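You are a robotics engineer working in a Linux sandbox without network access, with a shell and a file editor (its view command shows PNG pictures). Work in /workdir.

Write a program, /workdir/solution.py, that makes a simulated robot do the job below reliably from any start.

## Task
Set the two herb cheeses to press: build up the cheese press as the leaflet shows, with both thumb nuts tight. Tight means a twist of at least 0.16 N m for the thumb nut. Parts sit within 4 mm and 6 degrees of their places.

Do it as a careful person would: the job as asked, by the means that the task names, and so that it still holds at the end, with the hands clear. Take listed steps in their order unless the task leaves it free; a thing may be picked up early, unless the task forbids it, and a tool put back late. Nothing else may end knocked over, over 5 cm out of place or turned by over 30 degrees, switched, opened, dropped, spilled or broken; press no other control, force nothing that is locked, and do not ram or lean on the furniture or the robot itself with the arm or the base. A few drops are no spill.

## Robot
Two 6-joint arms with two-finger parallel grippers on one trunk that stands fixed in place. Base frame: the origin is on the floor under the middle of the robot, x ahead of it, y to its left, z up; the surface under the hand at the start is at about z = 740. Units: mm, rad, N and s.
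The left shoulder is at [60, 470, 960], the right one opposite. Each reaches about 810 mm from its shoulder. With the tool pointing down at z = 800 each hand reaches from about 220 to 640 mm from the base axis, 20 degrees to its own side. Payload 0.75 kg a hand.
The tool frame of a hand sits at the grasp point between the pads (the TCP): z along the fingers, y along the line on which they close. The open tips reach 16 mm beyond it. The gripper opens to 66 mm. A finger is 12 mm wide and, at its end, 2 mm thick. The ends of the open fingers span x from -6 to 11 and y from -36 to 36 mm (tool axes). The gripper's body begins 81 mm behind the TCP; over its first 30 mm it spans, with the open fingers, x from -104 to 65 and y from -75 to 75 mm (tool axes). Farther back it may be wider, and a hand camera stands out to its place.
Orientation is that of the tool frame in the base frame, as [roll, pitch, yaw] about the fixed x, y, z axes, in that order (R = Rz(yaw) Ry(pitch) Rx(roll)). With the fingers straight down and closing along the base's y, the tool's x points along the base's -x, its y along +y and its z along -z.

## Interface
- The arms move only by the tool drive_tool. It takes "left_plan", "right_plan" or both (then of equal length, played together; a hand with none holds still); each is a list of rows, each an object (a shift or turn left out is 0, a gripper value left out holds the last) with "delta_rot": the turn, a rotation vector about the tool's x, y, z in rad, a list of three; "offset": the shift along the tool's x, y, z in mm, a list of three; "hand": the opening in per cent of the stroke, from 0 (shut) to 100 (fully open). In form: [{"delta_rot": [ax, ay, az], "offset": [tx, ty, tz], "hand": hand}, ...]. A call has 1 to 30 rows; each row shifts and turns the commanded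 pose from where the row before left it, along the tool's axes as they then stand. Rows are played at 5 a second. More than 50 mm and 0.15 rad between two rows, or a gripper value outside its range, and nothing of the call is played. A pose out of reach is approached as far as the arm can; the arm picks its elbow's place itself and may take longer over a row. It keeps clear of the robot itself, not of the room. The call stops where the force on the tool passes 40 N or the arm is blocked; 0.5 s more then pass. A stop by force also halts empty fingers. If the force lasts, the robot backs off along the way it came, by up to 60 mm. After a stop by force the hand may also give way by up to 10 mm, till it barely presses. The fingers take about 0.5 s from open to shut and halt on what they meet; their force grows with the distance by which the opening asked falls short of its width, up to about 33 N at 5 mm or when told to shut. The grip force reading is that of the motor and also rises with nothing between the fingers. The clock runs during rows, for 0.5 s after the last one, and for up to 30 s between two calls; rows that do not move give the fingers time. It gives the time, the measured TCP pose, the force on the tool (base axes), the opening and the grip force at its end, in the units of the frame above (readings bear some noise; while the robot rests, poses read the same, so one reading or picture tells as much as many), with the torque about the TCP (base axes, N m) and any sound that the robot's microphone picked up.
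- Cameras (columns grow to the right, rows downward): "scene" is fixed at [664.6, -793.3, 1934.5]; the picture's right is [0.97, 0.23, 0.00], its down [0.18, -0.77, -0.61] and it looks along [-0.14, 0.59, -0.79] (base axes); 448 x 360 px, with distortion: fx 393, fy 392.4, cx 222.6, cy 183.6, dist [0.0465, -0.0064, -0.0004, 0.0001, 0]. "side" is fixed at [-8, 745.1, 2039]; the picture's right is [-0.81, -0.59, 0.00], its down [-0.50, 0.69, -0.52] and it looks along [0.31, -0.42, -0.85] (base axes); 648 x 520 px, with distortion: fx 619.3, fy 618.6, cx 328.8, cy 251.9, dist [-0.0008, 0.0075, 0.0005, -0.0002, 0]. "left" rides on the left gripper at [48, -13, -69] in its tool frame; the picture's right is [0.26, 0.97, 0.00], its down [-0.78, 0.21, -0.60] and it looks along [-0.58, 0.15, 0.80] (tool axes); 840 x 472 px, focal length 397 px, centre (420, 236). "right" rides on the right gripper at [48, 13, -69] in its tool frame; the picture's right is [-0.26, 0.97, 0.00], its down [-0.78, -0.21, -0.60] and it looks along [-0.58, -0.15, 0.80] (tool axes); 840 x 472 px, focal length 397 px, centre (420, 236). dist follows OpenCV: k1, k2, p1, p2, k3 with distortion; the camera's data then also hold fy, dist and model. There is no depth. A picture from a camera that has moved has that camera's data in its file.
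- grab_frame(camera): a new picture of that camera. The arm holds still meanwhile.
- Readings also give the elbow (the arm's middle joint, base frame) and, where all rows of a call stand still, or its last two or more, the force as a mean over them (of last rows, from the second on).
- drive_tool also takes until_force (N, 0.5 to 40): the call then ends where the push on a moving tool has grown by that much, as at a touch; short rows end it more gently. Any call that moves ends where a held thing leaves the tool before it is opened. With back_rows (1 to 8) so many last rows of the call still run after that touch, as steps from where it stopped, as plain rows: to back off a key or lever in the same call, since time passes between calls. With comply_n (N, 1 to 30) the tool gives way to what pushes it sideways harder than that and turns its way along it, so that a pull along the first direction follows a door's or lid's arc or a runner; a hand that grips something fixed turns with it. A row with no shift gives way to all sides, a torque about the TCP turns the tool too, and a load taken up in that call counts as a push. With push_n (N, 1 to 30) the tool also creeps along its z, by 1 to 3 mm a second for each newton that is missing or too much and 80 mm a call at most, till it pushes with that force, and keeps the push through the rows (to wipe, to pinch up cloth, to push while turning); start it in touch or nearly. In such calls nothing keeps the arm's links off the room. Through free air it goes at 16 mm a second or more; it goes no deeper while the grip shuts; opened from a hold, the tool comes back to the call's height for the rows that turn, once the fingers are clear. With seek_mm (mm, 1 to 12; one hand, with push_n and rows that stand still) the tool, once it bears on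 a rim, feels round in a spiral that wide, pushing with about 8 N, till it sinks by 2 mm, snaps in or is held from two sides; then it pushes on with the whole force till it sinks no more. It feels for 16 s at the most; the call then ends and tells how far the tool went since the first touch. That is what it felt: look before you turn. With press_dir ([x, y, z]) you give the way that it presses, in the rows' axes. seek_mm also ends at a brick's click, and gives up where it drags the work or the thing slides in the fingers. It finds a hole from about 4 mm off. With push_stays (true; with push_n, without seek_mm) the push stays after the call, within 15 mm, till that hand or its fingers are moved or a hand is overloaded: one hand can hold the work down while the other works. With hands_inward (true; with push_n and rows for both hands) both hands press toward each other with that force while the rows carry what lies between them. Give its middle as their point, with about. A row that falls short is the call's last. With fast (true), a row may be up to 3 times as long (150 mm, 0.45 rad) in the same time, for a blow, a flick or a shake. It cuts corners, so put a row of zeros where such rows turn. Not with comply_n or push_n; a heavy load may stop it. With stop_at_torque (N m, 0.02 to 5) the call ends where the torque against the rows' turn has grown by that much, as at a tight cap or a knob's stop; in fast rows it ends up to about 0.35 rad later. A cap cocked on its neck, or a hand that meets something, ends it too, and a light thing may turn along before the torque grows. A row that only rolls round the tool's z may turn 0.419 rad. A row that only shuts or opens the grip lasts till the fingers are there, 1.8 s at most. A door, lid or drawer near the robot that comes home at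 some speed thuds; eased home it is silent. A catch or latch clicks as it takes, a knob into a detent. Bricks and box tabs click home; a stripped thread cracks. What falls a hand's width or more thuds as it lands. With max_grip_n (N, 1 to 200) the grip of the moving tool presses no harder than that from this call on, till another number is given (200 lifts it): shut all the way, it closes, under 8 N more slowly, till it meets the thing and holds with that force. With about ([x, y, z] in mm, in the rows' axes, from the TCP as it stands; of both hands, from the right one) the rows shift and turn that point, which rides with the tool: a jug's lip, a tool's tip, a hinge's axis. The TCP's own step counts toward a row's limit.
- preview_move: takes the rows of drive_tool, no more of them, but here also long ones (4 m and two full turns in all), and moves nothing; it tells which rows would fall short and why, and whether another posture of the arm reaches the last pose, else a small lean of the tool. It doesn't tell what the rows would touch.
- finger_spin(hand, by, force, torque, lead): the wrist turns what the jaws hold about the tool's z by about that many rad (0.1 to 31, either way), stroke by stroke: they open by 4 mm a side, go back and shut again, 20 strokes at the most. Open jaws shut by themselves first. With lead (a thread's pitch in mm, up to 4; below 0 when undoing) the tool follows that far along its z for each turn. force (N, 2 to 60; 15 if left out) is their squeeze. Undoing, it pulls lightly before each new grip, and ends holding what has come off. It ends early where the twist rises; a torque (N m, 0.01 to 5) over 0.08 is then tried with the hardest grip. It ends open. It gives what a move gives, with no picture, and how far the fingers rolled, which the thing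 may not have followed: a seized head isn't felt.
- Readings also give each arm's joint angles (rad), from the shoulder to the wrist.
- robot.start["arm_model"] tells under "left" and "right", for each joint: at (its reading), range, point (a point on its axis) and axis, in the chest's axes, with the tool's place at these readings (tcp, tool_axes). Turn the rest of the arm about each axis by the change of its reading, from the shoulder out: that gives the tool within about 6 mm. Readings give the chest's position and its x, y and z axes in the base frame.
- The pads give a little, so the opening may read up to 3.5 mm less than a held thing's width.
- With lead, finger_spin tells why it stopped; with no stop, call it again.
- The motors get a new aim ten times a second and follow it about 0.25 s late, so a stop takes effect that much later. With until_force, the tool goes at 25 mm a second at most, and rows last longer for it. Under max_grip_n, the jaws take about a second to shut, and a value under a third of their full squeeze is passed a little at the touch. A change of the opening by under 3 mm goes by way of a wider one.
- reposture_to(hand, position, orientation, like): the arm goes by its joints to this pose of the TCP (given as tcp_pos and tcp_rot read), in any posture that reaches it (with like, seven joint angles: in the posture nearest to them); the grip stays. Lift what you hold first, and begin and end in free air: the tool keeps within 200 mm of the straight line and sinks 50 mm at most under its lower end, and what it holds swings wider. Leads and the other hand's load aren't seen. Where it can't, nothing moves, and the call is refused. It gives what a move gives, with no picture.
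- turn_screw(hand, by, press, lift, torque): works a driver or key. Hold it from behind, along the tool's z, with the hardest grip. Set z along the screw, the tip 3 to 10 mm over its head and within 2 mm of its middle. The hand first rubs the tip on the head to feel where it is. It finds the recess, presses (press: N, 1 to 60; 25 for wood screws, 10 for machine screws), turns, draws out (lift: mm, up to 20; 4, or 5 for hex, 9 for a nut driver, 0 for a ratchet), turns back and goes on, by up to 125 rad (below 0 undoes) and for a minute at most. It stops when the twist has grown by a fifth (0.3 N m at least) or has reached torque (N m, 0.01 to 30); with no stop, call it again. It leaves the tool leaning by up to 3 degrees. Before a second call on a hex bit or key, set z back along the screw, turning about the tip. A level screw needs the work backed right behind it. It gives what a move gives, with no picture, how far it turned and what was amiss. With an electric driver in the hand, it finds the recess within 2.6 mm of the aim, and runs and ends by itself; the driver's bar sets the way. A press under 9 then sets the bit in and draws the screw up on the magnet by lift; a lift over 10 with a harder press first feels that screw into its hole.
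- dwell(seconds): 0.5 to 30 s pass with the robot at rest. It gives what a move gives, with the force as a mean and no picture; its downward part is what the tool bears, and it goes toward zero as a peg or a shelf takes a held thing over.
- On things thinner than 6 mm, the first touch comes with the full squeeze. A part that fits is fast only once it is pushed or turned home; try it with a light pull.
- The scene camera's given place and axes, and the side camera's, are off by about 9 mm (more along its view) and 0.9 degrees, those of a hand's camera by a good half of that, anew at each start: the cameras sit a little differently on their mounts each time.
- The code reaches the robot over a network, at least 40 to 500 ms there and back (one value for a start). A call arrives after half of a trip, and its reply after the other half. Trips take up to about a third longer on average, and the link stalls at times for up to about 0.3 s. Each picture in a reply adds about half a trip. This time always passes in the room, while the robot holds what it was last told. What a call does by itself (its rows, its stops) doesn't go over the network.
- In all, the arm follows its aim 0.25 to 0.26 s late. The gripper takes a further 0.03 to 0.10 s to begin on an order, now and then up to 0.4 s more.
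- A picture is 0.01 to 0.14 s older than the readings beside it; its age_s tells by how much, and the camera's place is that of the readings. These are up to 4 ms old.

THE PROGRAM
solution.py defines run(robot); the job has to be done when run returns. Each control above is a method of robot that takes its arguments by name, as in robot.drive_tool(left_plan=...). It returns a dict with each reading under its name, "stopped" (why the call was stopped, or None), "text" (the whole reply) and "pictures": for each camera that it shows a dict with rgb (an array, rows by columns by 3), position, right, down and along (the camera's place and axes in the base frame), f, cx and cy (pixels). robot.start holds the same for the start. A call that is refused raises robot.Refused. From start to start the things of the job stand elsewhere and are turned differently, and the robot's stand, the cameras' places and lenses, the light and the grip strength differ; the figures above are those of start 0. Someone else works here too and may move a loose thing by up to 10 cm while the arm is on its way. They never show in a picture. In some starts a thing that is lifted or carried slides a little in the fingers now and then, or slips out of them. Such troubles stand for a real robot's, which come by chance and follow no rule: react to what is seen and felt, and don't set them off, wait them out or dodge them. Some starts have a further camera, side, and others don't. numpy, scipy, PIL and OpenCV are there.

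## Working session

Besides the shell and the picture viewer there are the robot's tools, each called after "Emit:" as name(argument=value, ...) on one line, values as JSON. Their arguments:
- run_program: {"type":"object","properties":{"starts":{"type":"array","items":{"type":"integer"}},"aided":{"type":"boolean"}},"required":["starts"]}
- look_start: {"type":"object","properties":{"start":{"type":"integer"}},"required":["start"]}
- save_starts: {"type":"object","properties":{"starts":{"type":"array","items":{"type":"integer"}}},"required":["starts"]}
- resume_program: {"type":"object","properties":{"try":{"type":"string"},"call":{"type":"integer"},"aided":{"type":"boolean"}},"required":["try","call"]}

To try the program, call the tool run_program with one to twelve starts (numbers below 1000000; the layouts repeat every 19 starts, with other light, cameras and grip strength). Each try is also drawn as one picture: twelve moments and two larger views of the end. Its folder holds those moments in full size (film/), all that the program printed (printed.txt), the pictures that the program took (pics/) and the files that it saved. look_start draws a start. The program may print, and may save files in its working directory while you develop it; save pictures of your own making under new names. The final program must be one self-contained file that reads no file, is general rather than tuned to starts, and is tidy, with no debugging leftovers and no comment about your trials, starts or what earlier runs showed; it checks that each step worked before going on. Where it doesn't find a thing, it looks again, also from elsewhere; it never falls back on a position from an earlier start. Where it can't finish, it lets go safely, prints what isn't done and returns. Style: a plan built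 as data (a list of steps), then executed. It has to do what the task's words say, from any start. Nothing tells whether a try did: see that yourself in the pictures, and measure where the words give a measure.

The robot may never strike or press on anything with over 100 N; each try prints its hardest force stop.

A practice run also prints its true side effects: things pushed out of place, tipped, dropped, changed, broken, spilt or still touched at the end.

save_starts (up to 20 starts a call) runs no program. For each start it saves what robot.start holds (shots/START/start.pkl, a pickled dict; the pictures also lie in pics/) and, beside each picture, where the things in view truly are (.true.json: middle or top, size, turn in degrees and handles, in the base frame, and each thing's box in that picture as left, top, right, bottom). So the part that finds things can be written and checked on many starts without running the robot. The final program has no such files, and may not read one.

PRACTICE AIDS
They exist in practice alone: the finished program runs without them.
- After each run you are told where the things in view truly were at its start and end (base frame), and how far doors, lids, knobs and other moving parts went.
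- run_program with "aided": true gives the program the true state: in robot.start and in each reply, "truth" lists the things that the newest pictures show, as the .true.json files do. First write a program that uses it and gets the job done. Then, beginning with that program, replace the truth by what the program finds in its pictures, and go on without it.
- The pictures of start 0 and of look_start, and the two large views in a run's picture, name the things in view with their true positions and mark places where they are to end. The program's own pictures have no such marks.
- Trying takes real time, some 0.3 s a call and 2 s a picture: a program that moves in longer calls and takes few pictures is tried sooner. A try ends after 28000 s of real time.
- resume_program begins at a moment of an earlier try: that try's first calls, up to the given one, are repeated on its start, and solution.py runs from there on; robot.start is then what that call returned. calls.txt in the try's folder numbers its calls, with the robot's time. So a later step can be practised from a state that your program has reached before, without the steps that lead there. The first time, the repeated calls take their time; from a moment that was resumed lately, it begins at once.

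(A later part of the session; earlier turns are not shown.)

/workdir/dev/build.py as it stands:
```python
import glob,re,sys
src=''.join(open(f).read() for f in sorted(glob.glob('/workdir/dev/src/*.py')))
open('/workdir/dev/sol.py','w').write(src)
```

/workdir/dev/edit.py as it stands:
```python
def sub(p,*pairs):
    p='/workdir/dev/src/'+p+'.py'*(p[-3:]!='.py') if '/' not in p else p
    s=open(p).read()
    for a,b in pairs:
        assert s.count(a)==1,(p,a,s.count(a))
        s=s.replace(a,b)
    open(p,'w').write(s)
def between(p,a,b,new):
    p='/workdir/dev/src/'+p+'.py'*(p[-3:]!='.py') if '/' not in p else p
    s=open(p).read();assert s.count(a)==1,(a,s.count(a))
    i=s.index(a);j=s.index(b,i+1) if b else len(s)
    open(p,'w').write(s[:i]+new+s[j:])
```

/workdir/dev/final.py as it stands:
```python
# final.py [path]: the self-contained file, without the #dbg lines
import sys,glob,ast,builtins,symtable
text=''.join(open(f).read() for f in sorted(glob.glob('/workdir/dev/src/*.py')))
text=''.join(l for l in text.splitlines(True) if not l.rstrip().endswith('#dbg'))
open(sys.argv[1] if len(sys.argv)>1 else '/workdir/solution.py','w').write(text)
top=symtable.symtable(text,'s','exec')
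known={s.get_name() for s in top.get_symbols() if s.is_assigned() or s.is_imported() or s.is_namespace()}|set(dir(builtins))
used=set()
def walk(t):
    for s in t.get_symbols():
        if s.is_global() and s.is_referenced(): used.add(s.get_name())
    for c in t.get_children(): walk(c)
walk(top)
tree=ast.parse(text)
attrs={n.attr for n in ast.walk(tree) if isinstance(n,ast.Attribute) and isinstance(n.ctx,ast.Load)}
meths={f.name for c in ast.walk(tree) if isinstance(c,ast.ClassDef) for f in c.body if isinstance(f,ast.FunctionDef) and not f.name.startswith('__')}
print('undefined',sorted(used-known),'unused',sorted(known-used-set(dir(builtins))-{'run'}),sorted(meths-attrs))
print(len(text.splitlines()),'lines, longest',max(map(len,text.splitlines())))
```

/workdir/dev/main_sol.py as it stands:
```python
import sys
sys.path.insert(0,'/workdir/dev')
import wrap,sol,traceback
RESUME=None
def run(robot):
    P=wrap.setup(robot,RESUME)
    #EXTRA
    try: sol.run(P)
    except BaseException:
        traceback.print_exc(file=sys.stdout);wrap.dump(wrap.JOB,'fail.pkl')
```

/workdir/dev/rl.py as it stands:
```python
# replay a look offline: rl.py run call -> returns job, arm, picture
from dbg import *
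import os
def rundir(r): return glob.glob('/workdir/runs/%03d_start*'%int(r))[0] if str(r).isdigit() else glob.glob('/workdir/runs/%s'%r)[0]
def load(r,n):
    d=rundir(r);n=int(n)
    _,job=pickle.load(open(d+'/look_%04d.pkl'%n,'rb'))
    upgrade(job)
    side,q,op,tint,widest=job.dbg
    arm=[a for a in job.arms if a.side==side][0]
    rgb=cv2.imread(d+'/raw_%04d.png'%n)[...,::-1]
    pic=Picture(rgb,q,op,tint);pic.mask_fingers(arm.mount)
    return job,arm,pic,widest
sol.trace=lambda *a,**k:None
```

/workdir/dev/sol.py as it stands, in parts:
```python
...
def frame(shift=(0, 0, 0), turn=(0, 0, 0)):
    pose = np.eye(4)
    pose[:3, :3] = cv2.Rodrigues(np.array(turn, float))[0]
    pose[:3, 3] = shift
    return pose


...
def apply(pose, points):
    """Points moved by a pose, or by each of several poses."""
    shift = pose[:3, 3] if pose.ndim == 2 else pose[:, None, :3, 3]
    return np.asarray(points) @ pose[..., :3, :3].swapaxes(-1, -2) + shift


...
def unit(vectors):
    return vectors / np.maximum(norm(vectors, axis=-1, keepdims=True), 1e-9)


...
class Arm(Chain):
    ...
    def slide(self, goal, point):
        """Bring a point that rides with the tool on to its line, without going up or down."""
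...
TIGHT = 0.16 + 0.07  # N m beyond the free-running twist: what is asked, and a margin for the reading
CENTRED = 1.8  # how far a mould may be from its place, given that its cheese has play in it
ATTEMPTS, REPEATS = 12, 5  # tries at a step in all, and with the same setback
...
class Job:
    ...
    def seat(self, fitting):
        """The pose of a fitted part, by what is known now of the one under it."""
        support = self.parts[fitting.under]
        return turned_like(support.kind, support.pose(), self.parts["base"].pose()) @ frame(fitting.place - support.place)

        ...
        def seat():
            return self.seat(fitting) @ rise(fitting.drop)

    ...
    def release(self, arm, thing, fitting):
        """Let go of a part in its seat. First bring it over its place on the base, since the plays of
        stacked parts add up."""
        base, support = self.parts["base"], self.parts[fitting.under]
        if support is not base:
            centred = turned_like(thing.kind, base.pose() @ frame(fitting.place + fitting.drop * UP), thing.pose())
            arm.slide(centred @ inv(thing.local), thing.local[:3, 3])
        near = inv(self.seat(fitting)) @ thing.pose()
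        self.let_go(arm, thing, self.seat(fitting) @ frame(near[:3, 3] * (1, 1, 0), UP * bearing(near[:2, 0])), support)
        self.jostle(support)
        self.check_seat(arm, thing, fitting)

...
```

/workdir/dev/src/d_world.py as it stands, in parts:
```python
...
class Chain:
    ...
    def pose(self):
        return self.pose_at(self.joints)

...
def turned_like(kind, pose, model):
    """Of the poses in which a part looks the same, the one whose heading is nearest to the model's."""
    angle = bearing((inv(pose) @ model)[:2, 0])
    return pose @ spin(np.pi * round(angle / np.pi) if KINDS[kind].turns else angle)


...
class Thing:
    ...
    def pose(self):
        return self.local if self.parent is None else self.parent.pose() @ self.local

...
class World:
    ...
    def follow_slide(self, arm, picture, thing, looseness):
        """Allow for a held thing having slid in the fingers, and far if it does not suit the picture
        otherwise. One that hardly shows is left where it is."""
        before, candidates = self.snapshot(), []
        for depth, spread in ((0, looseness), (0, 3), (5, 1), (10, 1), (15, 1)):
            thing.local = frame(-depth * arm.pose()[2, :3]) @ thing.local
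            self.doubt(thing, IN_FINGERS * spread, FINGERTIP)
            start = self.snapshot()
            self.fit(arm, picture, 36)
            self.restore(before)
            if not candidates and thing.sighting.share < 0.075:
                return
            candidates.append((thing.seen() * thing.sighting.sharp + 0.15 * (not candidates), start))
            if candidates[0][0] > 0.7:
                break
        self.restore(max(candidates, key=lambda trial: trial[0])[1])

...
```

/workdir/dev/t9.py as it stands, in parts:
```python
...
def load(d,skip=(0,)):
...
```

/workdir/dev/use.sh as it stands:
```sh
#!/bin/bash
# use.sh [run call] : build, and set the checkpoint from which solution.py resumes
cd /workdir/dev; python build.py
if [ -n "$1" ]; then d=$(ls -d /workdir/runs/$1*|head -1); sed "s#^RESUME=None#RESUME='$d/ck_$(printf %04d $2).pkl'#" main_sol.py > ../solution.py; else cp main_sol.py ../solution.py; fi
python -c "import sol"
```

```bash
cd /workdir/runs/052_start152; python - <<'E'
import pickle,glob
for f in sorted(glob.glob('tr_*.pkl'))[-14:]:
    T=pickle.load(open(f,'rb'))
    print(f,[x['centre'] for x in T if 'washer' in x['name']])
E
cd ../052_start158; n=$(grep "sits askew" trace.txt | cut -d' ' -f1); awk -v n=$n '$1>=n-70 && $1<=n+70' trace.txt | grep -v -E " (lower|lift|guess|stroke|wring|bear|hover) " | cut -c1-200
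```

```text
tr_1057.pkl [[464.0, 7.0, 907.0], [460.0, 216.0, 907.0]]
tr_1063.pkl [[464.0, 7.0, 907.0], [460.0, 216.0, 907.0]]
tr_1069.pkl [[464.0, 7.0, 907.0], [460.0, 216.0, 907.0]]
tr_1074.pkl [[464.0, 7.0, 907.0], [460.0, 216.0, 907.0]]
tr_1076.pkl [[464.0, 7.0, 907.0], [460.0, 216.0, 907.0]]
tr_1080.pkl [[464.0, 7.0, 907.0], [460.0, 216.0, 907.0]]
tr_1124.pkl [[464.0, 6.0, 907.0], [460.0, 215.0, 907.0]]
tr_1162.pkl [[463.0, 7.0, 907.0], [459.0, 216.0, 907.0]]
tr_1203.pkl [[462.0, 7.0, 907.0], [459.0, 216.0, 907.0]]
tr_1234.pkl [[462.0, 7.0, 907.0], [459.0, 216.0, 907.0]]
tr_1259.pkl [[462.0, 7.0, 907.0], [459.0, 216.0, 907.0]]
tr_1312.pkl [[462.0, 7.0, 907.0], [459.0, 216.0, 907.0]]
tr_1349.pkl [[462.0, 7.0, 907.0], [459.0, 216.0, 907.0]]
tr_1388.pkl [[462.0, 7.0, 907.0], [458.0, 216.0, 907.0]]
363 seat sighting=(2.00 0.34 0.93 0.93 -17.00) error=[0.64 -2.15 -0.34] home=[43.78 0.98 24.35]
368 doubt hoped=(3.76 0.34 0.96 0.96 -23.40) rival=(3.77 0.77 1.00 1.00 90.20) error=[0.91 4.22 3.30]
368 step name=fit the first follower t=576.20 cpu=53.59 wall=435.38
368 plan arm=right cost=3.78 direct=True tilt=0.00 slant=(0 0 0) at=[468.46 -437.04 739.93] lie=0.11 grip=((0 0 23) 0 26 0 False)
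388 down short=-0.42
389 shut opening=24.50
392 truth kind=follower err=[0.06 -0.10 0.57] yaw=0.00 tilt=(1.00 1.96) inhand=[2.82 -0.08 15.12] base=True
392 held sighting=(0.55 0.89 1.00 0.99 42.80) at=[2.54 0.02 35.68] axis=[0.01 0.00 -1.00] press=(1.22 0.59 0.70 0.70 -0.50)
397 truth kind=follower err=[-0.12 -0.29 0.48] yaw=0.00 tilt=(1.00 0.73) inhand=[3.17 -0.07 15.16] base=True
397 held sighting=(0.57 0.89 1.00 0.86 44.00) at=[2.74 0.02 35.64] axis=[0.01 0.00 -1.00] press=(1.07 0.48 0.63 0.60 -6.05)
403 jiggle force=[1.00 0.20 1.00]
408 truth kind=follower err=[0.09 -0.58 0.95] yaw=0.00 tilt=(0.00 0.82) inhand=[3.37 -0.35 14.33] base=True
408 held sighting=(0.57 0.76 0.99 0.71 31.00) at=[2.96 0.17 35.27] axis=[0.00 -0.00 -1.00] press=(1.29 0.51 0.69 0.65 3.95)
408 placed short=-0.64 error=[-0.24 -0.59 -0.42] tilt=0.82
409 slide gap=[-1.74 4.33 -0.54] force=[0.90 0.20 7.30]
410 slide gap=[-1.51 3.98 -0.46] force=[-0.70 1.10 5.60]
411 slide gap=[-2.00 0.71 -0.15] force=[-2.30 -0.20 2.50]
412 slide gap=[-1.53 -0.82 -0.06] force=[-4.50 -1.80 3.40]
413 slide gap=[-0.93 -0.82 -0.15] force=[-5.60 -2.70 4.30]
414 slide gap=[-0.27 -0.97 -0.06] force=[-3.60 -2.20 3.90]
415 slide gap=[0.15 -0.61 -0.13] force=[-3.00 -3.70 3.90]
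416 slide gap=[0.72 -0.03 -0.04] force=[-2.50 -3.10 4.40]
417 slide gap=[0.96 0.33 -0.05] force=[-3.40 -2.10 5.30]
418 slide gap=[1.01 0.68 -0.35] force=[-1.00 -1.10 4.60]
419 slide gap=[1.28 0.96 -0.65] force=[2.90 2.90 9.10]
420 slide gap=[1.27 1.06 -0.56] force=[4.30 2.70 8.50]
421 slide gap=[1.03 0.94 -0.57] force=[3.90 3.30 8.00]
429 seat sighting=(1.88 0.68 1.00 0.92 68.80) error=[-3.35 -3.73 0.09] home=[-42.01 -0.71 72.15]
433 doubt hoped=(3.64 0.66 1.00 0.92 116.60) rival=(3.65 0.64 1.00 0.94 106.80) error=[-3.43 -3.59 0.49]
433 SETBACK why=the follower sits askew
433 plan arm=right cost=7.26 direct=True tilt=22.00 slant=(0 0 0) at=[441.65 -96.60 812.17] lie=0.11 grip=((0 0 23) 0 26 0 False)
451 down short=-0.75
452 shut opening=24.20
455 truth kind=follower err=[0.11 -0.48 0.56] yaw=0.00 tilt=(1.00 2.34) inhand=[3.32 -0.51 14.25] base=True
455 held sighting=(0.54 0.78 1.00 1.00 33.20) at=[10.66 -0.00 33.45] axis=[-0.35 -0.00 -0.94] press=(0.48 0.58 0.96 0.75 24.25)
460 truth kind=follower err=[-0.42 0.02 1.09] yaw=0.00 tilt=(1.00 0.22) inhand=[3.62 -0.00 13.54] base=True
460 held sighting=(0.54 0.72 1.00 0.95 28.20) at=[10.78 0.00 33.38] axis=[-0.36 -0.00 -0.93] press=(1.29 0.64 0.97 0.83 52.60)
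469 truth kind=follower err=[-0.48 -0.50 0.92] yaw=0.00 tilt=(1.00 0.81) inhand=[3.74 -0.54 13.63] base=True
469 held sighting=(0.53 0.67 0.94 0.79 17.40) at=[10.88 0.00 33.31] axis=[-0.36 -0.00 -0.93] press=(1.36 0.60 0.92 0.88 59.75)
469 placed short=-0.84 error=[1.01 -1.22 -0.41] tilt=0.81
470 slide gap=[0.96 5.68 -0.31] force=[-2.80 -2.50 4.10]
471 slide gap=[1.35 5.35 -0.22] force=[0.20 2.30 5.60]
472 slide gap=[0.65 3.02 -0.27] force=[2.10 4.40 3.80]
473 slide gap=[0.56 2.35 -0.17] force=[1.60 5.80 4.10]
474 slide gap=[-0.19 -0.12 -0.19] force=[1.70 3.80 3.60]
481 seat sighting=(1.18 0.68 1.00 0.86 42.00) error=[-4.19 -0.94 0.14] home=[-43.15 0.14 72.15]
481 step name=fit the second follower t=736.40 cpu=70.99 wall=585.84
481 plan arm=right cost=11.34 direct=True tilt=-38.00 slant=(0 0 0) at=[605.54 -42.20 739.87] lie=0.17 grip=((0 0 23) 0 26 0 False)
500 down short=-0.39
501 shut opening=24.40
```

```bash
cd /workdir/dev; OMP_NUM_THREADS=1 python - <<'E'
from rl import *
np.set_printoptions(precision=1,suppress=True,linewidth=200)
def show(run,lo,hi):
  d=rundir(run)
  for f in sorted(glob.glob(d+'/look_*.pkl')):
    n=int(f[-8:-4])
    if not lo<n<hi: continue
    _,job=pickle.load(open(f,'rb'))
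    T=pickle.load(open(d+'/tr_%04d.pkl'%n,'rb'))
    tb=[x for x in T if 'base' in x['name']]
    if not tb or 'first mould' not in job.parts: continue
    B=job.parts['base'].pose()
    TB=sol.turned_like('base',sol.frame(tb[0]['centre'],(0,0,np.radians(tb[0]['yaw']))),B)
    out=[]
    for name in ('tray','grid','first mould','second mould'):
        if name not in job.parts: continue
        t=job.parts[name];e=(np.linalg.inv(B)@t.pose())[:2,3]
        c=[sol.apply(np.linalg.inv(TB),x['centre'])[:2] for x in T if t.kind in x['name'].split()[-1]]
        c=min(c,key=lambda v:np.linalg.norm(v-e)) if c else None
        out.append('%s %s %s'%(name[:5],e,c))
    print(n,' | '.join(out))
show('052_start158',200,640)
E
awk '$1>=230 && $1<=368' ../runs/052_start158/trace.txt | grep -E " (placed|slide|seat|doubt|step) " | cut -c1-160
```

```text
204 tray [-1.1 -0.7] [-1.  -0.1] | grid [-3.6 -3.8] [-1.8 -1.3] | first [-44.7  -1.5] [-45.3  -1.3]
219 tray [-1.1 -0.7] [-1.  -0.1] | grid [-3.6 -3.8] [-1.8 -1.3] | first [-44.7  -1.5] [-45.3  -1.3]
224 tray [-1.  -0.6] [-1.  -0.1] | grid [-3.2 -3.6] [-1.8 -1.3] | first [-44.3  -1.3] [-45.3  -1.3]
233 tray [-1.  -0.6] [-1.8 -1.3] | grid [-3.3 -3.5] [-3.7 -2.5] | first [-44.2  -1.3] [-46.1  -2.4]
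245 tray [-0.9 -0.9] [-1.1  0.9] | grid [-2.8 -3.4] [-0.3  2. ] | first [-43.7  -1.7] [-42.7   2.1]
249 tray [-0.3  0.5] [-1.1  0.9] | grid [0.7 2.3] [-0.3  2. ] | first [-40.1   3.9] [-42.7   2.1]
252 tray [-0.3  0.6] [-1.1  0.9] | grid [0.7 2.4] [-0.3  2. ] | first [-40.2   3.9] [-42.7   2.1]
254 tray [-0.4  0.7] [-1.1  0.9] | grid [0.6 2.4] [-0.3  2. ] | first [-40.2   3.9] [-42.7   2.1]
259 tray [-0.3  0.6] [-1.1  0.9] | grid [0.6 2.4] [-0.3  2. ] | first [-40.1   3.9] [-42.7   2.1] | secon [43.   1.2] [43.1  2. ]
265 tray [-0.3  0.6] [-1.1  0.9] | grid [0.6 2.4] [-0.3  2. ] | first [-40.1   3.9] [-42.7   2.1] | secon [43.   1.2] [43.1  2. ]
278 tray [-0.3  0.6] [-1.1  0.9] | grid [0.6 2.4] [-0.3  2. ] | first [-40.1   3.9] [-42.7   2.1] | secon [43.   1.2] [43.1  2. ]
283 tray [-0.3  0.6] [-1.1  0.9] | grid [0.6 2.4] [-0.3  2. ] | first [-40.   4.] [-42.7   2.1] | secon [43.   1.4] [43.1  2. ]
292 tray [-0.3  0.6] [-1.1  0.9] | grid [0.6 2.4] [0.7 2.1] | first [-39.9   3.9] [-41.9   3.2] | secon [43.   1.6] [43.1  2. ]
302 tray [-0.6  0.4] [-1.1  0.9] | grid [0.5 2.4] [0.6 3.1] | first [-39.4   3.7] [-43.7   1.9] | secon [42.7  1.6] [43.1  2. ]
305 tray [-0.4  0.6] [-1.1  0.9] | grid [0.5 2.5] [0.6 3.1] | first [-39.4   3.9] [-43.7   1.9] | secon [42.7  1.8] [43.1  2. ]
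308 tray [-0.4  0.6] [-1.1  0.9] | grid [0.4 2.5] [0.6 3.1] | first [-39.5   3.9] [-43.7   1.9] | secon [42.7  1.8] [43.1  2. ]
314 tray [-0.4  0.6] [-1.1  0.9] | grid [0.4 2.5] [0.6 3.1] | first [-39.5   3.9] [-43.7   1.9] | secon [42.7  1.8] [43.1  2. ]
327 tray [-0.4  0.6] [-1.1  0.9] | grid [0.4 2.5] [0.6 3.1] | first [-39.5   3.9] [-43.7   1.9] | secon [42.7  1.8] [43.1  2. ]
331 tray [-0.3  0.6] [-1.1  0.9] | grid [0.5 2.5] [0.6 3.1] | first [-39.4   3.8] [-43.7   1.9] | secon [42.8  1.7] [43.1  2. ]
342 tray [-0.2  0.6] [-1.1  0.9] | grid [0.6 2.5] [0.6 3.1] | first [-39.3   3.8] [-43.7   1.9] | secon [43.   1.8] [43.1  2. ]
361 tray [-0.1  0.5] [-1.1  0.9] | grid [0.7 2.5] [0.6 3.1] | first [-39.3   3.8] [-43.7   1.9] | secon [43.   1.8] [43.  3.]
363 tray [-0.1  0.6] [-1.1  0.9] | grid [0.7 2.6] [0.6 3.1] | first [-39.4   3.9] [-43.7   1.9] | secon [43.1  3.1] [43.  3.]
365 tray [-0.2  0.6] [-1.1  0.9] | grid [0.6 2.6] [0.6 3.1] | first [-39.4   3.9] [-43.7   1.9] | secon [43.1  3.1] [43.  3.]
368 tray [-0.2  0.5] [-1.1  0.9] | grid [0.6 2.6] [0.6 3.1] | first [-39.4   3.9] [-43.7   1.9] | secon [43.1  3.1] [43.  3.]
372 tray [-0.3  0.6] [-1.1  0.9] | grid [0.6 2.6] [0.6 3.1] | first [-39.4   3.9] [-43.7   1.9] | secon [43.1  3.2] [43.  3.]
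379 tray [-0.3  0.6] [-1.1  0.9] | grid [0.6 2.6] [0.6 3.1] | first [-39.4   3.9] [-43.7   1.9] | secon [43.1  3.2] [43.  3.]
392 tray [-0.3  0.6] [-1.1  0.9] | grid [0.6 2.6] [0.6 3.1] | first [-39.4   3.9] [-43.7   1.9] | secon [43.1  3.2] [43.  3.]
397 tray [-0.3  0.6] [-1.1  0.9] | grid [0.6 2.6] [0.6 3.1] | first [-39.6   4. ] [-43.7   1.9] | secon [43.1  3.2] [43.  3.]
408 tray [-0.4  0.5] [-1.1  0.9] | grid [0.6 2.6] [0.7 2.1] | first [-39.6   4. ] [-40.7   2.4] | secon [43.1  3.2] [44.   3.2]
427 tray [-0.2  0.6] [-1.  -0.1] | grid [1.2 2.3] [0.9 1.1] | first [-39.1   2.7] [-41.4   0.2] | secon [43.7  2.9] [44.1  2.2]
429 tray [-0.2  0.3] [-1.  -0.1] | grid [1.4 1.7] [0.9 1.1] | first [-38.8   2.6] [-41.4   0.2] | secon [43.9  2.3] [44.1  2.2]
431 tray [-0.2  0.3] [-1.  -0.1] | grid [1.3 1.6] [0.9 1.1] | first [-38.8   2.6] [-41.4   0.2] | secon [43.8  2.3] [44.1  2.2]
433 tray [-0.2  0.2] [-1.  -0.1] | grid [1.3 1.6] [0.9 1.1] | first [-38.8   2.6] [-41.4   0.2] | secon [43.8  2.3] [44.1  2.2]
436 tray [-0.2  0.2] [-1.  -0.1] | grid [1.3 1.6] [0.9 1.1] | first [-38.8   2.7] [-41.4   0.2] | secon [43.8  2.3] [44.1  2.2]
441 tray [-0.2  0.2] [-1.  -0.1] | grid [1.4 1.6] [0.9 1.1] | first [-38.8   2.6] [-41.4   0.2] | secon [43.8  2.3] [44.1  2.2]
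455 tray [-0.2  0.2] [-1.  -0.1] | grid [1.4 1.6] [0.9 1.1] | first [-38.8   2.6] [-42.4   0.1] | secon [43.8  2.3] [44.1  2.2]
460 tray [-0.2  0.2] [-1.  -0.1] | grid [1.4 1.6] [0.9 1.1] | first [-38.6   2.7] [-42.4   0.1] | secon [43.8  2.3] [44.1  2.2]
469 tray [-0.2  0.2] [1.  0.1] | grid [1.3 1.5] [2.8 1.4] | first [-38.6   2.7] [-39.5   0.5] | secon [43.8  2.3] [45.1  2.3]
478 tray [ 0.6 -0. ] [-0.  0.] | grid [2.7 0.9] [1.8 1.3] | first [-38.2   1.1] [-42.4   0.1] | secon [45.2  2. ] [45.1  2.3]
481 tray [ 0.8 -0.1] [-0.  0.] | grid [2.4 0.9] [1.8 1.3] | first [-38.5   1.2] [-42.4   0.1] | secon [44.9  2.1] [45.1  2.3]
486 tray [ 0.9 -0.2] [-0.  0.] | grid [2.4 0.9] [1.8 1.3] | first [-39.1   0.7] [-42.4   0.1] | secon [44.9  1.6] [45.1  2.3]
491 tray [ 0.9 -0.1] [-0.  0.] | grid [2.3 0.9] [1.8 1.3] | first [-39.1   0.7] [-42.4   0.1] | secon [44.9  1.6] [45.1  2.3]
506 tray [ 0.9 -0.2] [-0.  0.] | grid [2.4 0.9] [1.8 1.3] | first [-39.1   0.7] [-42.4   0.1] | secon [44.9  1.6] [45.1  2.3]
510 tray [ 0.9 -0.1] [-0.  0.] | grid [2.4 0.9] [1.8 1.3] | first [-39.1   0.7] [-42.4   0.1] | secon [44.9  1.8] [45.1  2.3]
522 tray [ 0.9 -0.1] [-0.  0.] | grid [2.4 0.9] [1.8 1.3] | first [-39.1   0.7] [-41.4   0.2] | secon [45.   1.8] [46.1  2.4]
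534 tray [ 0.7 -0.1] [-0.  0.] | grid [2.2 0.9] [-0.9 -1.1] | first [-39.3   0.8] [-45.3  -1.3] | secon [44.7  1.8] [40.7 -2.4]
537 tray [ 0.6 -0.2] [-0.  0.] | grid [-0.4 -1.4] [-0.9 -1.1] | first [-41.9  -0.9] [-45.3  -1.3] | secon [42.  -1.2] [40.7 -2.4]
539 tray [ 0.5 -0.3] [-0.  0.] | grid [-0.5 -1.4] [-0.9 -1.1] | first [-42.   -0.9] [-45.3  -1.3] | secon [41.8 -1.3] [40.7 -2.4]
542 tray [ 0.5 -0.3] [-0.  0.] | grid [-0.6 -1.4] [-0.9 -1.1] | first [-42.1  -1. ] [-45.3  -1.3] | secon [41.7 -1.4] [40.7 -2.4]
544 tray [ 0.6 -0.3] [-0.  0.] | grid [-0.6 -1.4] [-0.9 -1.1] | first [-42.2  -1. ] [-45.3  -1.3] | secon [41.5 -1.4] [40.7 -2.4]
546 tray [ 0.5 -0.3] [-0.  0.] | grid [-1.  -1.5] [-0.9 -1.1] | first [-42.9  -1.3] [-45.3  -1.3] | secon [40.7 -2. ] [40.7 -2.4]
549 tray [ 0.6 -0.4] [-0.  0.] | grid [-1.  -1.4] [-0.9 -1.1] | first [-42.9  -1.3] [-45.3  -1.3] | secon [40.8 -2. ] [40.7 -2.4]
554 tray [ 0.5 -0.4] [-0.  0.] | grid [-1.  -1.5] [-0.9 -1.1] | first [-43.   -1.3] [-45.3  -1.3] | secon [40.7 -2.1] [40.7 -2.4]
579 tray [ 0.5 -0.4] [-0.  0.] | grid [-1.  -1.5] [-0.  0.] | first [-43.   -1.3] [-44.4  -0.2] | secon [40.6 -2.2] [42.6 -1.1]
581 tray [ 0.6 -0.3] [-0.  0.] | grid [-0.  -1.2] [-0.  0.] | first [-42.  -1.] [-44.4  -0.2] | secon [41.8 -1.8] [42.6 -1.1]
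583 tray [ 0.5 -0.4] [-0.  0.] | grid [ 0.  -0.6] [-0.  0.] | first [-42.   -0.7] [-44.4  -0.2] | secon [41.8 -1.5] [42.6 -1.1]
585 tray [ 0.5 -0.4] [-0.  0.] | grid [ 0.2 -0.8] [-0.  0.] | first [-42.3  -1.1] [-44.4  -0.2] | secon [42.4 -0.9] [42.6 -1.1]
588 tray [ 0.5 -0.4] [-0.  0.] | grid [ 0.2 -0.6] [-0.  0.] | first [-42.6  -1. ] [-44.4  -0.2] | secon [42.4 -0.9] [42.6 -1.1]
595 tray [ 0.5 -0.4] [-0.  0.] | grid [ 0.2 -0.6] [-0.  0.] | first [-42.6  -1. ] [-44.4  -0.2] | secon [42.4 -0.9] [42.6 -1.1]
608 tray [ 0.5 -0.4] [-0.  0.] | grid [ 0.2 -0.6] [-0.  0.] | first [-42.6  -1. ] [-44.4  -0.2] | secon [42.4 -0.9] [42.6 -1.1]
612 tray [ 0.5 -0.4] [-0.  0.] | grid [ 0.2 -0.6] [-0.  0.] | first [-42.5  -1. ] [-44.4  -0.2] | secon [42.4 -0.9] [42.6 -1.1]
630 tray [ 0.5 -0.4] [-0.  0.] | grid [ 0.2 -0.6] [-0.  0.] | first [-42.6  -1. ] [-44.4  -0.2] | secon [42.4 -0.9] [43.6 -0.9]
635 tray [ 0.5 -0.4] [-0.  0.] | grid [ 0.2 -0.6] [-0.  0.] | first [-42.5  -1. ] [-43.4  -0. ] | secon [42.4 -0.9] [43.6 -0.9]
637 tray [ 0.5 -0.4] [-0.  0.] | grid [ 0.2 -0.6] [-0.  0.] | first [-42.5  -1. ] [-43.4  -0. ] | secon [42.4 -0.9] [43.6 -0.9]
233 placed short=3.36 error=[-2.13 -2.13 3.00] tilt=1.79
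234 slide gap=[4.33 -5.26 4.23] force=[-3.00 5.30 1.40]
235 slide gap=[4.10 -3.50 0.25] force=[2.10 -3.60 0.90]
236 slide gap=[0.64 0.15 0.32] force=[3.00 -4.20 0.80]
237 slide gap=[-0.92 1.23 0.40] force=[2.80 -3.30 -1.10]
238 slide gap=[-1.26 1.34 0.61] force=[1.90 -2.80 -1.40]
239 slide gap=[-2.02 1.75 0.59] force=[0.80 -0.30 0.90]
240 slide gap=[-1.92 1.69 0.89] force=[0.20 0.70 -1.40]
241 slide gap=[0.25 0.43 2.36] force=[0.50 -1.30 -1.30]
249 seat sighting=(1.93 0.31 0.71 0.71 -27.40) error=[2.56 2.09 0.03] home=[46.19 4.89 23.12]
254 doubt hoped=(3.68 0.35 0.75 0.73 -17.00) rival=(3.64 0.83 1.00 1.00 276.15) error=[-0.67 -1.56 -2.11]
254 step name=fit the first cheese t=410.20 cpu=36.10 wall=291.47
292 placed short=-0.48 error=[-1.41 0.76 -0.54] tilt=0.62
293 slide gap=[-4.15 3.17 -1.45] force=[0.60 0.40 0.20]
294 slide gap=[-1.77 -0.29 -2.88] force=[-2.00 -1.20 0.00]
295 slide gap=[-2.09 -1.02 -3.28] force=[-3.30 -2.60 -0.10]
296 slide gap=[-1.24 -1.79 -3.90] force=[-4.10 -3.20 -0.80]
297 slide gap=[-0.24 -0.68 -2.90] force=[-3.90 -3.00 -1.40]
298 slide gap=[0.11 -0.45 -2.20] force=[-3.30 -3.90 -0.90]
305 seat sighting=(1.56 0.64 1.00 1.00 24.80) error=[-4.13 -3.95 0.99] home=[-43.58 -0.03 26.97]
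305 step name=fit the second cheese t=490.80 cpu=39.43 wall=348.61
342 placed short=-0.15 error=[1.33 -0.01 -0.12] tilt=0.64
343 slide gap=[-1.46 1.63 -1.38] force=[-3.20 -6.50 -1.10]
344 slide gap=[-0.92 1.60 -1.03] force=[-3.60 -3.80 -0.20]
345 slide gap=[0.09 1.22 -1.23] force=[-1.50 -0.70 0.00]
346 slide gap=[1.22 1.27 -1.21] force=[0.90 2.60 0.00]
347 slide gap=[0.67 -0.08 -4.33] force=[2.30 3.50 0.70]
348 slide gap=[0.63 -0.55 -4.42] force=[3.30 2.90 1.30]
349 slide gap=[0.54 -0.65 -4.32] force=[3.10 3.00 0.00]
350 slide gap=[-0.66 -1.56 -4.24] force=[1.30 1.30 -0.30]
351 slide gap=[-1.05 -1.48 -4.13] force=[2.20 2.60 -0.50]
352 slide gap=[-0.74 -0.15 -4.20] force=[4.30 3.80 -0.30]
353 slide gap=[-0.84 -0.04 -4.10] force=[2.60 3.70 -0.80]
354 slide gap=[-1.74 -1.44 -3.95] force=[-1.10 -0.30 -1.90]
355 slide gap=[-1.65 -1.15 -2.15] force=[-2.70 -1.60 -2.10]
363 seat sighting=(2.00 0.34 0.93 0.93 -17.00) error=[0.64 -2.15 -0.34] home=[43.78 0.98 24.35]
368 doubt hoped=(3.76 0.34 0.96 0.96 -23.40) rival=(3.77 0.77 1.00 1.00 90.20) error=[0.91 4.22 3.30]
368 step name=fit the first follower t=576.20 cpu=53.59 wall=435.38
```

```bash
cd /workdir/dev; python - <<'E'
import sys
sys.path.insert(0,'/workdir/dev')
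from edit import *
sub('g_job',
('''        stacked parts add up."""
''','''        stacked parts add up; this may drag the part under it along."""
'''),
('''            arm.slide(centred @ inv(thing.local), thing.local[:3, 3])
''','''            arm.slide(centred @ inv(thing.local), thing.local[:3, 3])
            gap = (thing.pose() - self.seat(fitting))[:3, 3] * (1, 1, 0)
            support.local = inv(support.parent.pose()) @ frame(max(norm(gap) - SEAT_PLAY, 0) * unit(gap)) @ support.pose()
'''),
('''CENTRED = 1.8''','''SEAT_PLAY = 1.5  # how far a part can shift on the one under it
CENTRED = 1.8'''))
sub('d_world',("key=lambda trial: trial[0]","key=lambda candidate: candidate[0]"))
E
sed -n 262,290p src/c_vision.py; ls ../runs/052_start158/ck_*|head -6
```

```text
    """The best score and pose of a thing of this kind, lying in its rest pose, on a blob of pixels."""
    colour, prism = KINDS[kind].colour, KINDS[kind].prisms[0]
    height = apply(rest, prism.middle)[2]
    ground = on_level(camera, blob, height)
    heading = cv2.minAreaRect(ground[:, :2].astype(np.float32))[2] * DEG
    turns = [0, np.pi / 2] if KINDS[kind].turns else [0]
    if abs(rest[2, 2]) < 0.9 or KINDS[kind].turns and edges is not None:
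        turns = np.arange(24 // (KINDS[kind].turns or 1)) * np.pi / 12
    candidates = [(ground.mean(0), heading + turn) for turn in turns]
    slack = slack_for(kind, camera, ground.mean(0))
    reach, step = np.minimum(np.ptp(blob, axis=0) / 2, 14 * slack) + slack * (1 if edges is None else 4), slack
    for swing in (7 * DEG, 3 * DEG, 1.5 * DEG, 0):
        shifts = corners(*(np.arange(-(side // step), side // step + 1) * step for side in reach), (0,))[:, :2]
        results = []
        for middle, heading in candidates:
            pose = frame(middle * (1, 1, 0), (0, 0, heading)) @ rest
            pixels, across = bare_outline(kind, pose, camera)
            scores = contrast(labels, colour, pixels + shifts[:, None], across, slack, edges).mean(1)
            pixel = pixels_of(apply(inv(camera), middle)) + shifts[scores >= scores.max() - 0.01].mean(0)
            results.append((scores.max(), on_level(camera, pixel[None], height)[0], heading))
        score, middle, heading = max(results, key=lambda result: result[0])
        if score < 0.35:
            break
        candidates = [(middle, heading + turn) for turn in ((0, -swing, swing) if len(turns) > 1 else (0,))]
        reach, step = (2 * slack, 2 * slack), slack / 2
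    return score, frame(middle * (1, 1, 0), (0, 0, heading)) @ rest

../runs/052_start158/ck_0048.pkl
../runs/052_start158/ck_0091.pkl
../runs/052_start158/ck_0147.pkl
../runs/052_start158/ck_0194.pkl
../runs/052_start158/ck_0254.pkl
../runs/052_start158/ck_0305.pkl
```

```bash
cd /workdir/dev; ./use.sh 052_start158 194; sed -i 's/#EXTRA/del sol.PLAN[10:]/' ../solution.py
```

```text
(no output)
```

Emit:
resume_program(try="052_start158", call=194, aided=true)

```text
start 158: the program ran to its end; ended at 700 s after 250 calls; force stops 0; side effects: none; picture: runs/053_start158/film.png
truly, at the start (base frame, mm): cheese press base middle [449.0, -55.0, 830.0], turned -98.0 degrees; whey tray middle [356.0, 207.0, 751.0], turned 59.0 degrees; draining grid middle [516.0, 201.0, 757.0], turned -97.0 degrees; pressing bar middle [560.0, -499.0, 748.0], turned 91.0 degrees; cheese mould middle [433.0, 395.0, 770.0], turned 37.0 degrees; herb cheese middle [453.0, -337.0, 771.0], turned -39.0 degrees; wooden follower middle [608.0, -43.0, 760.0], turned -47.0 degrees; press spring middle [426.0, -499.0, 758.0], turned -121.0 degrees; brass washer middle [473.0, -541.0, 743.0], turned 31.0 degrees; cheese mould middle [674.0, 401.0, 770.0], turned -16.0 degrees; herb cheese middle [410.0, -578.0, 763.0], turned 1.0 degrees; wooden follower middle [469.0, -437.0, 760.0], turned 76.0 degrees; press spring middle [355.0, -403.0, 758.0], turned 72.0 degrees; brass washer middle [762.0, -491.0, 743.0], turned 1.0 degrees; thumb nut middle [592.0, -177.0, 749.0], turned -96.0 degrees; thumb nut middle [663.0, -252.0, 749.0], turned -180.0 degrees
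truly, at the end (base frame, mm): cheese press base middle [449.0, -55.0, 830.0], turned -98.0 degrees; whey tray middle [449.0, -56.0, 764.0], turned -98.0 degrees; draining grid middle [449.0, -56.0, 774.0], turned -97.0 degrees; pressing bar middle [560.0, -499.0, 748.0], turned 91.0 degrees; cheese mould middle [454.0, -13.0, 792.0], turned -138.0 degrees; herb cheese middle [444.0, -98.0, 789.0], turned -120.0 degrees; wooden follower middle [456.0, -13.0, 832.0], turned -70.0 degrees; press spring middle [426.0, -499.0, 758.0], turned -121.0 degrees; brass washer middle [473.0, -541.0, 743.0], turned 31.0 degrees; cheese mould middle [444.0, -97.0, 792.0], turned -63.0 degrees; herb cheese middle [455.0, -12.0, 789.0], turned -118.0 degrees; wooden follower middle [444.0, -96.0, 832.0], turned 107.0 degrees; press spring middle [355.0, -403.0, 758.0], turned 72.0 degrees; brass washer middle [762.0, -491.0, 743.0], turned 1.0 degrees; thumb nut middle [592.0, -177.0, 749.0], turned -96.0 degrees; thumb nut middle [663.0, -252.0, 749.0], turned -180.0 degrees
The cheeses are set to press.
```

```bash
cd /workdir/dev; cp solution_050.py ../solution.py; grep -E " (placed|seat|doubt|step|centre|SETBACK) " ../runs/053_*/trace.txt | cut -c1-160
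cat > t90.py <<'E'
# worst error of the moulds' estimates on the base, per run
from rl import *
import sys
np.set_printoptions(precision=1,suppress=True,linewidth=200)
for d in sorted(glob.glob('/workdir/runs/'+sys.argv[1])):
  row=[]
  for f in sorted(glob.glob(d+'/ck_*.pkl')):
    n=int(f[-8:-4]);_,job=pickle.load(open(f,'rb'))
    if 'first mould' not in job.parts or 'bar' in job.parts or not os.path.exists(d+'/tr_%04d.pkl'%n): continue
    T=pickle.load(open(d+'/tr_%04d.pkl'%n,'rb'));tb=[x for x in T if 'base' in x['name']]
    if not tb: continue
    B=job.parts['base'].pose();TB=sol.turned_like('base',sol.frame(tb[0]['centre'],(0,0,np.radians(tb[0]['yaw']))),B)
    errs=[]
    for name in ('first mould','second mould'):
        if name in job.parts:
            e=(np.linalg.inv(B)@job.parts[name].pose())[:2,3]
            errs.append(min([np.linalg.norm(sol.apply(np.linalg.inv(TB),x['centre'])[:2]-e) for x in T if 'mould' in x['name']],default=0))
    row.append(max(errs))
  print(d[-12:],np.array(row))
E
OMP_NUM_THREADS=1 python t90.py '05[23]_*'
```

```text
229 placed short=2.34 error=[-0.88 -0.96 2.18] tilt=0.07
241 seat sighting=(1.95 0.81 1.00 1.00 134.20) error=[0.74 1.16 -1.60] home=[42.89 0.06 21.47]
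241 step name=fit the first cheese t=384.00 cpu=3.98 wall=50.69
278 placed short=0.18 error=[1.02 -0.19 0.29] tilt=0.46
287 seat sighting=(1.83 0.64 1.00 1.00 28.60) error=[-0.54 0.47 0.87] home=[-43.95 -0.99 27.07]
291 doubt hoped=(3.83 0.67 1.00 1.00 66.20) rival=(3.82 0.81 1.00 1.00 101.20) error=[0.52 1.56 1.78]
291 step name=fit the second cheese t=459.60 cpu=19.85 wall=119.42
330 placed short=0.29 error=[2.37 0.05 0.36] tilt=0.39
342 seat sighting=(2.00 0.73 1.00 1.00 42.00) error=[0.78 -0.32 1.41] home=[43.53 0.83 26.83]
342 step name=fit the first follower t=530.20 cpu=23.04 wall=163.99
378 placed short=-0.85 error=[-0.23 3.21 0.36] tilt=2.86
385 seat sighting=(1.97 0.56 1.00 0.96 42.20) error=[0.67 -0.08 0.14] home=[-41.63 -1.35 72.20]
389 doubt hoped=(3.73 0.64 1.00 0.98 110.80) rival=(3.73 0.64 0.99 0.98 104.60) error=[1.00 -0.37 0.47]
389 step name=fit the second follower t=597.50 cpu=38.99 wall=217.45
426 placed short=-0.30 error=[1.53 -2.53 0.23] tilt=0.24
438 seat sighting=(1.79 0.72 1.00 0.90 75.00) error=[0.38 -1.13 0.41] home=[43.15 -0.75 71.79]
438 step name=centre the moulds t=677.90 cpu=42.04 wall=269.57
442 centre off=(1.63 0.34)
442 step name=end t=688.20 cpu=42.75 wall=276.01
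052_start152 [1.1 0.5 0.9 0.9 1.5 0.9 0.6 0.5]
052_start153 [0.5 0.9 0.7 0.8 1.5 0.9 0.7]
052_start154 [0.1 0.8 4.  3.7 0.8 0.8 0.7]
052_start155 [0.6 0.8 1.  1.1 1.3 0.6 0.7]
052_start156 [0.8 1.  1.2 1.  1.  0.4 0.4]
052_start157 [0.3 1.  1.1 1.1 1.2 1.8 1.5]
052_start158 [0.6 3.2 4.7 4.7 3.3 3.1 2. ]
052_start159 [0.4 0.6 0.9 1.1 0.4 0.7 0.5 0.6]
052_start160 [1.1 0.8 0.6 0.7 0.8 1.9 1.4]
052_start161 [1.2 1.  0.4 1.5 0.6 0.5 0.3]
052_start162 [1.1 1.3 1.1 1.1 0.9 0.6 0.6]
052_start163 [0.3 3.  0.6 0.7 1.4 0.8 0.6]
053_start158 [2.5 0.6 0.6 0.8 1.1 0.6]
```

```bash
cd /workdir/dev; cp -r src src_bak13; python final.py; cp ../solution.py solution_054.py; diff solution_050.py solution_054.py; grep -c -E "dbg|trace\(" ../solution.py
```

```text
undefined [] unused ['RING_X'] []
2355 lines, longest 125
504c504
<     trials = [(ground.mean(0), heading + turn) for turn in turns]
---
>     candidates = [(ground.mean(0), heading + turn) for turn in turns]
510c510
<         for middle, heading in trials:
---
>         for middle, heading in candidates:
519c519
<         trials = [(middle, heading + turn) for turn in ((0, -swing, swing) if len(turns) > 1 else (0,))]
---
>         candidates = [(middle, heading + turn) for turn in ((0, -swing, swing) if len(turns) > 1 else (0,))]
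1043c1043
<         before, trials = self.snapshot(), []
---
>         before, candidates = self.snapshot(), []
1050c1050
<             if not trials and thing.sighting.share < 0.075:
---
>             if not candidates and thing.sighting.share < 0.075:
1052,1053c1052,1053
<             trials.append((thing.seen() * thing.sighting.sharp + 0.15 * (not trials), start))
<             if trials[0][0] > 0.7:
---
>             candidates.append((thing.seen() * thing.sighting.sharp + 0.15 * (not candidates), start))
>             if candidates[0][0] > 0.7:
1055c1055
<         self.restore(max(trials, key=lambda trial: trial[0])[1])
---
>         self.restore(max(candidates, key=lambda candidate: candidate[0])[1])
1707a1708
> SEAT_PLAY = 1.5  # how far a part can shift on the one under it
2104c2105
<         stacked parts add up."""
---
>         stacked parts add up; this may drag the part under it along."""
2108a2110,2111
>             gap = (thing.pose() - self.seat(fitting))[:3, 3] * (1, 1, 0)
>             support.local = inv(support.parent.pose()) @ frame(max(norm(gap) - SEAT_PLAY, 0) * unit(gap)) @ support.pose()
0
```

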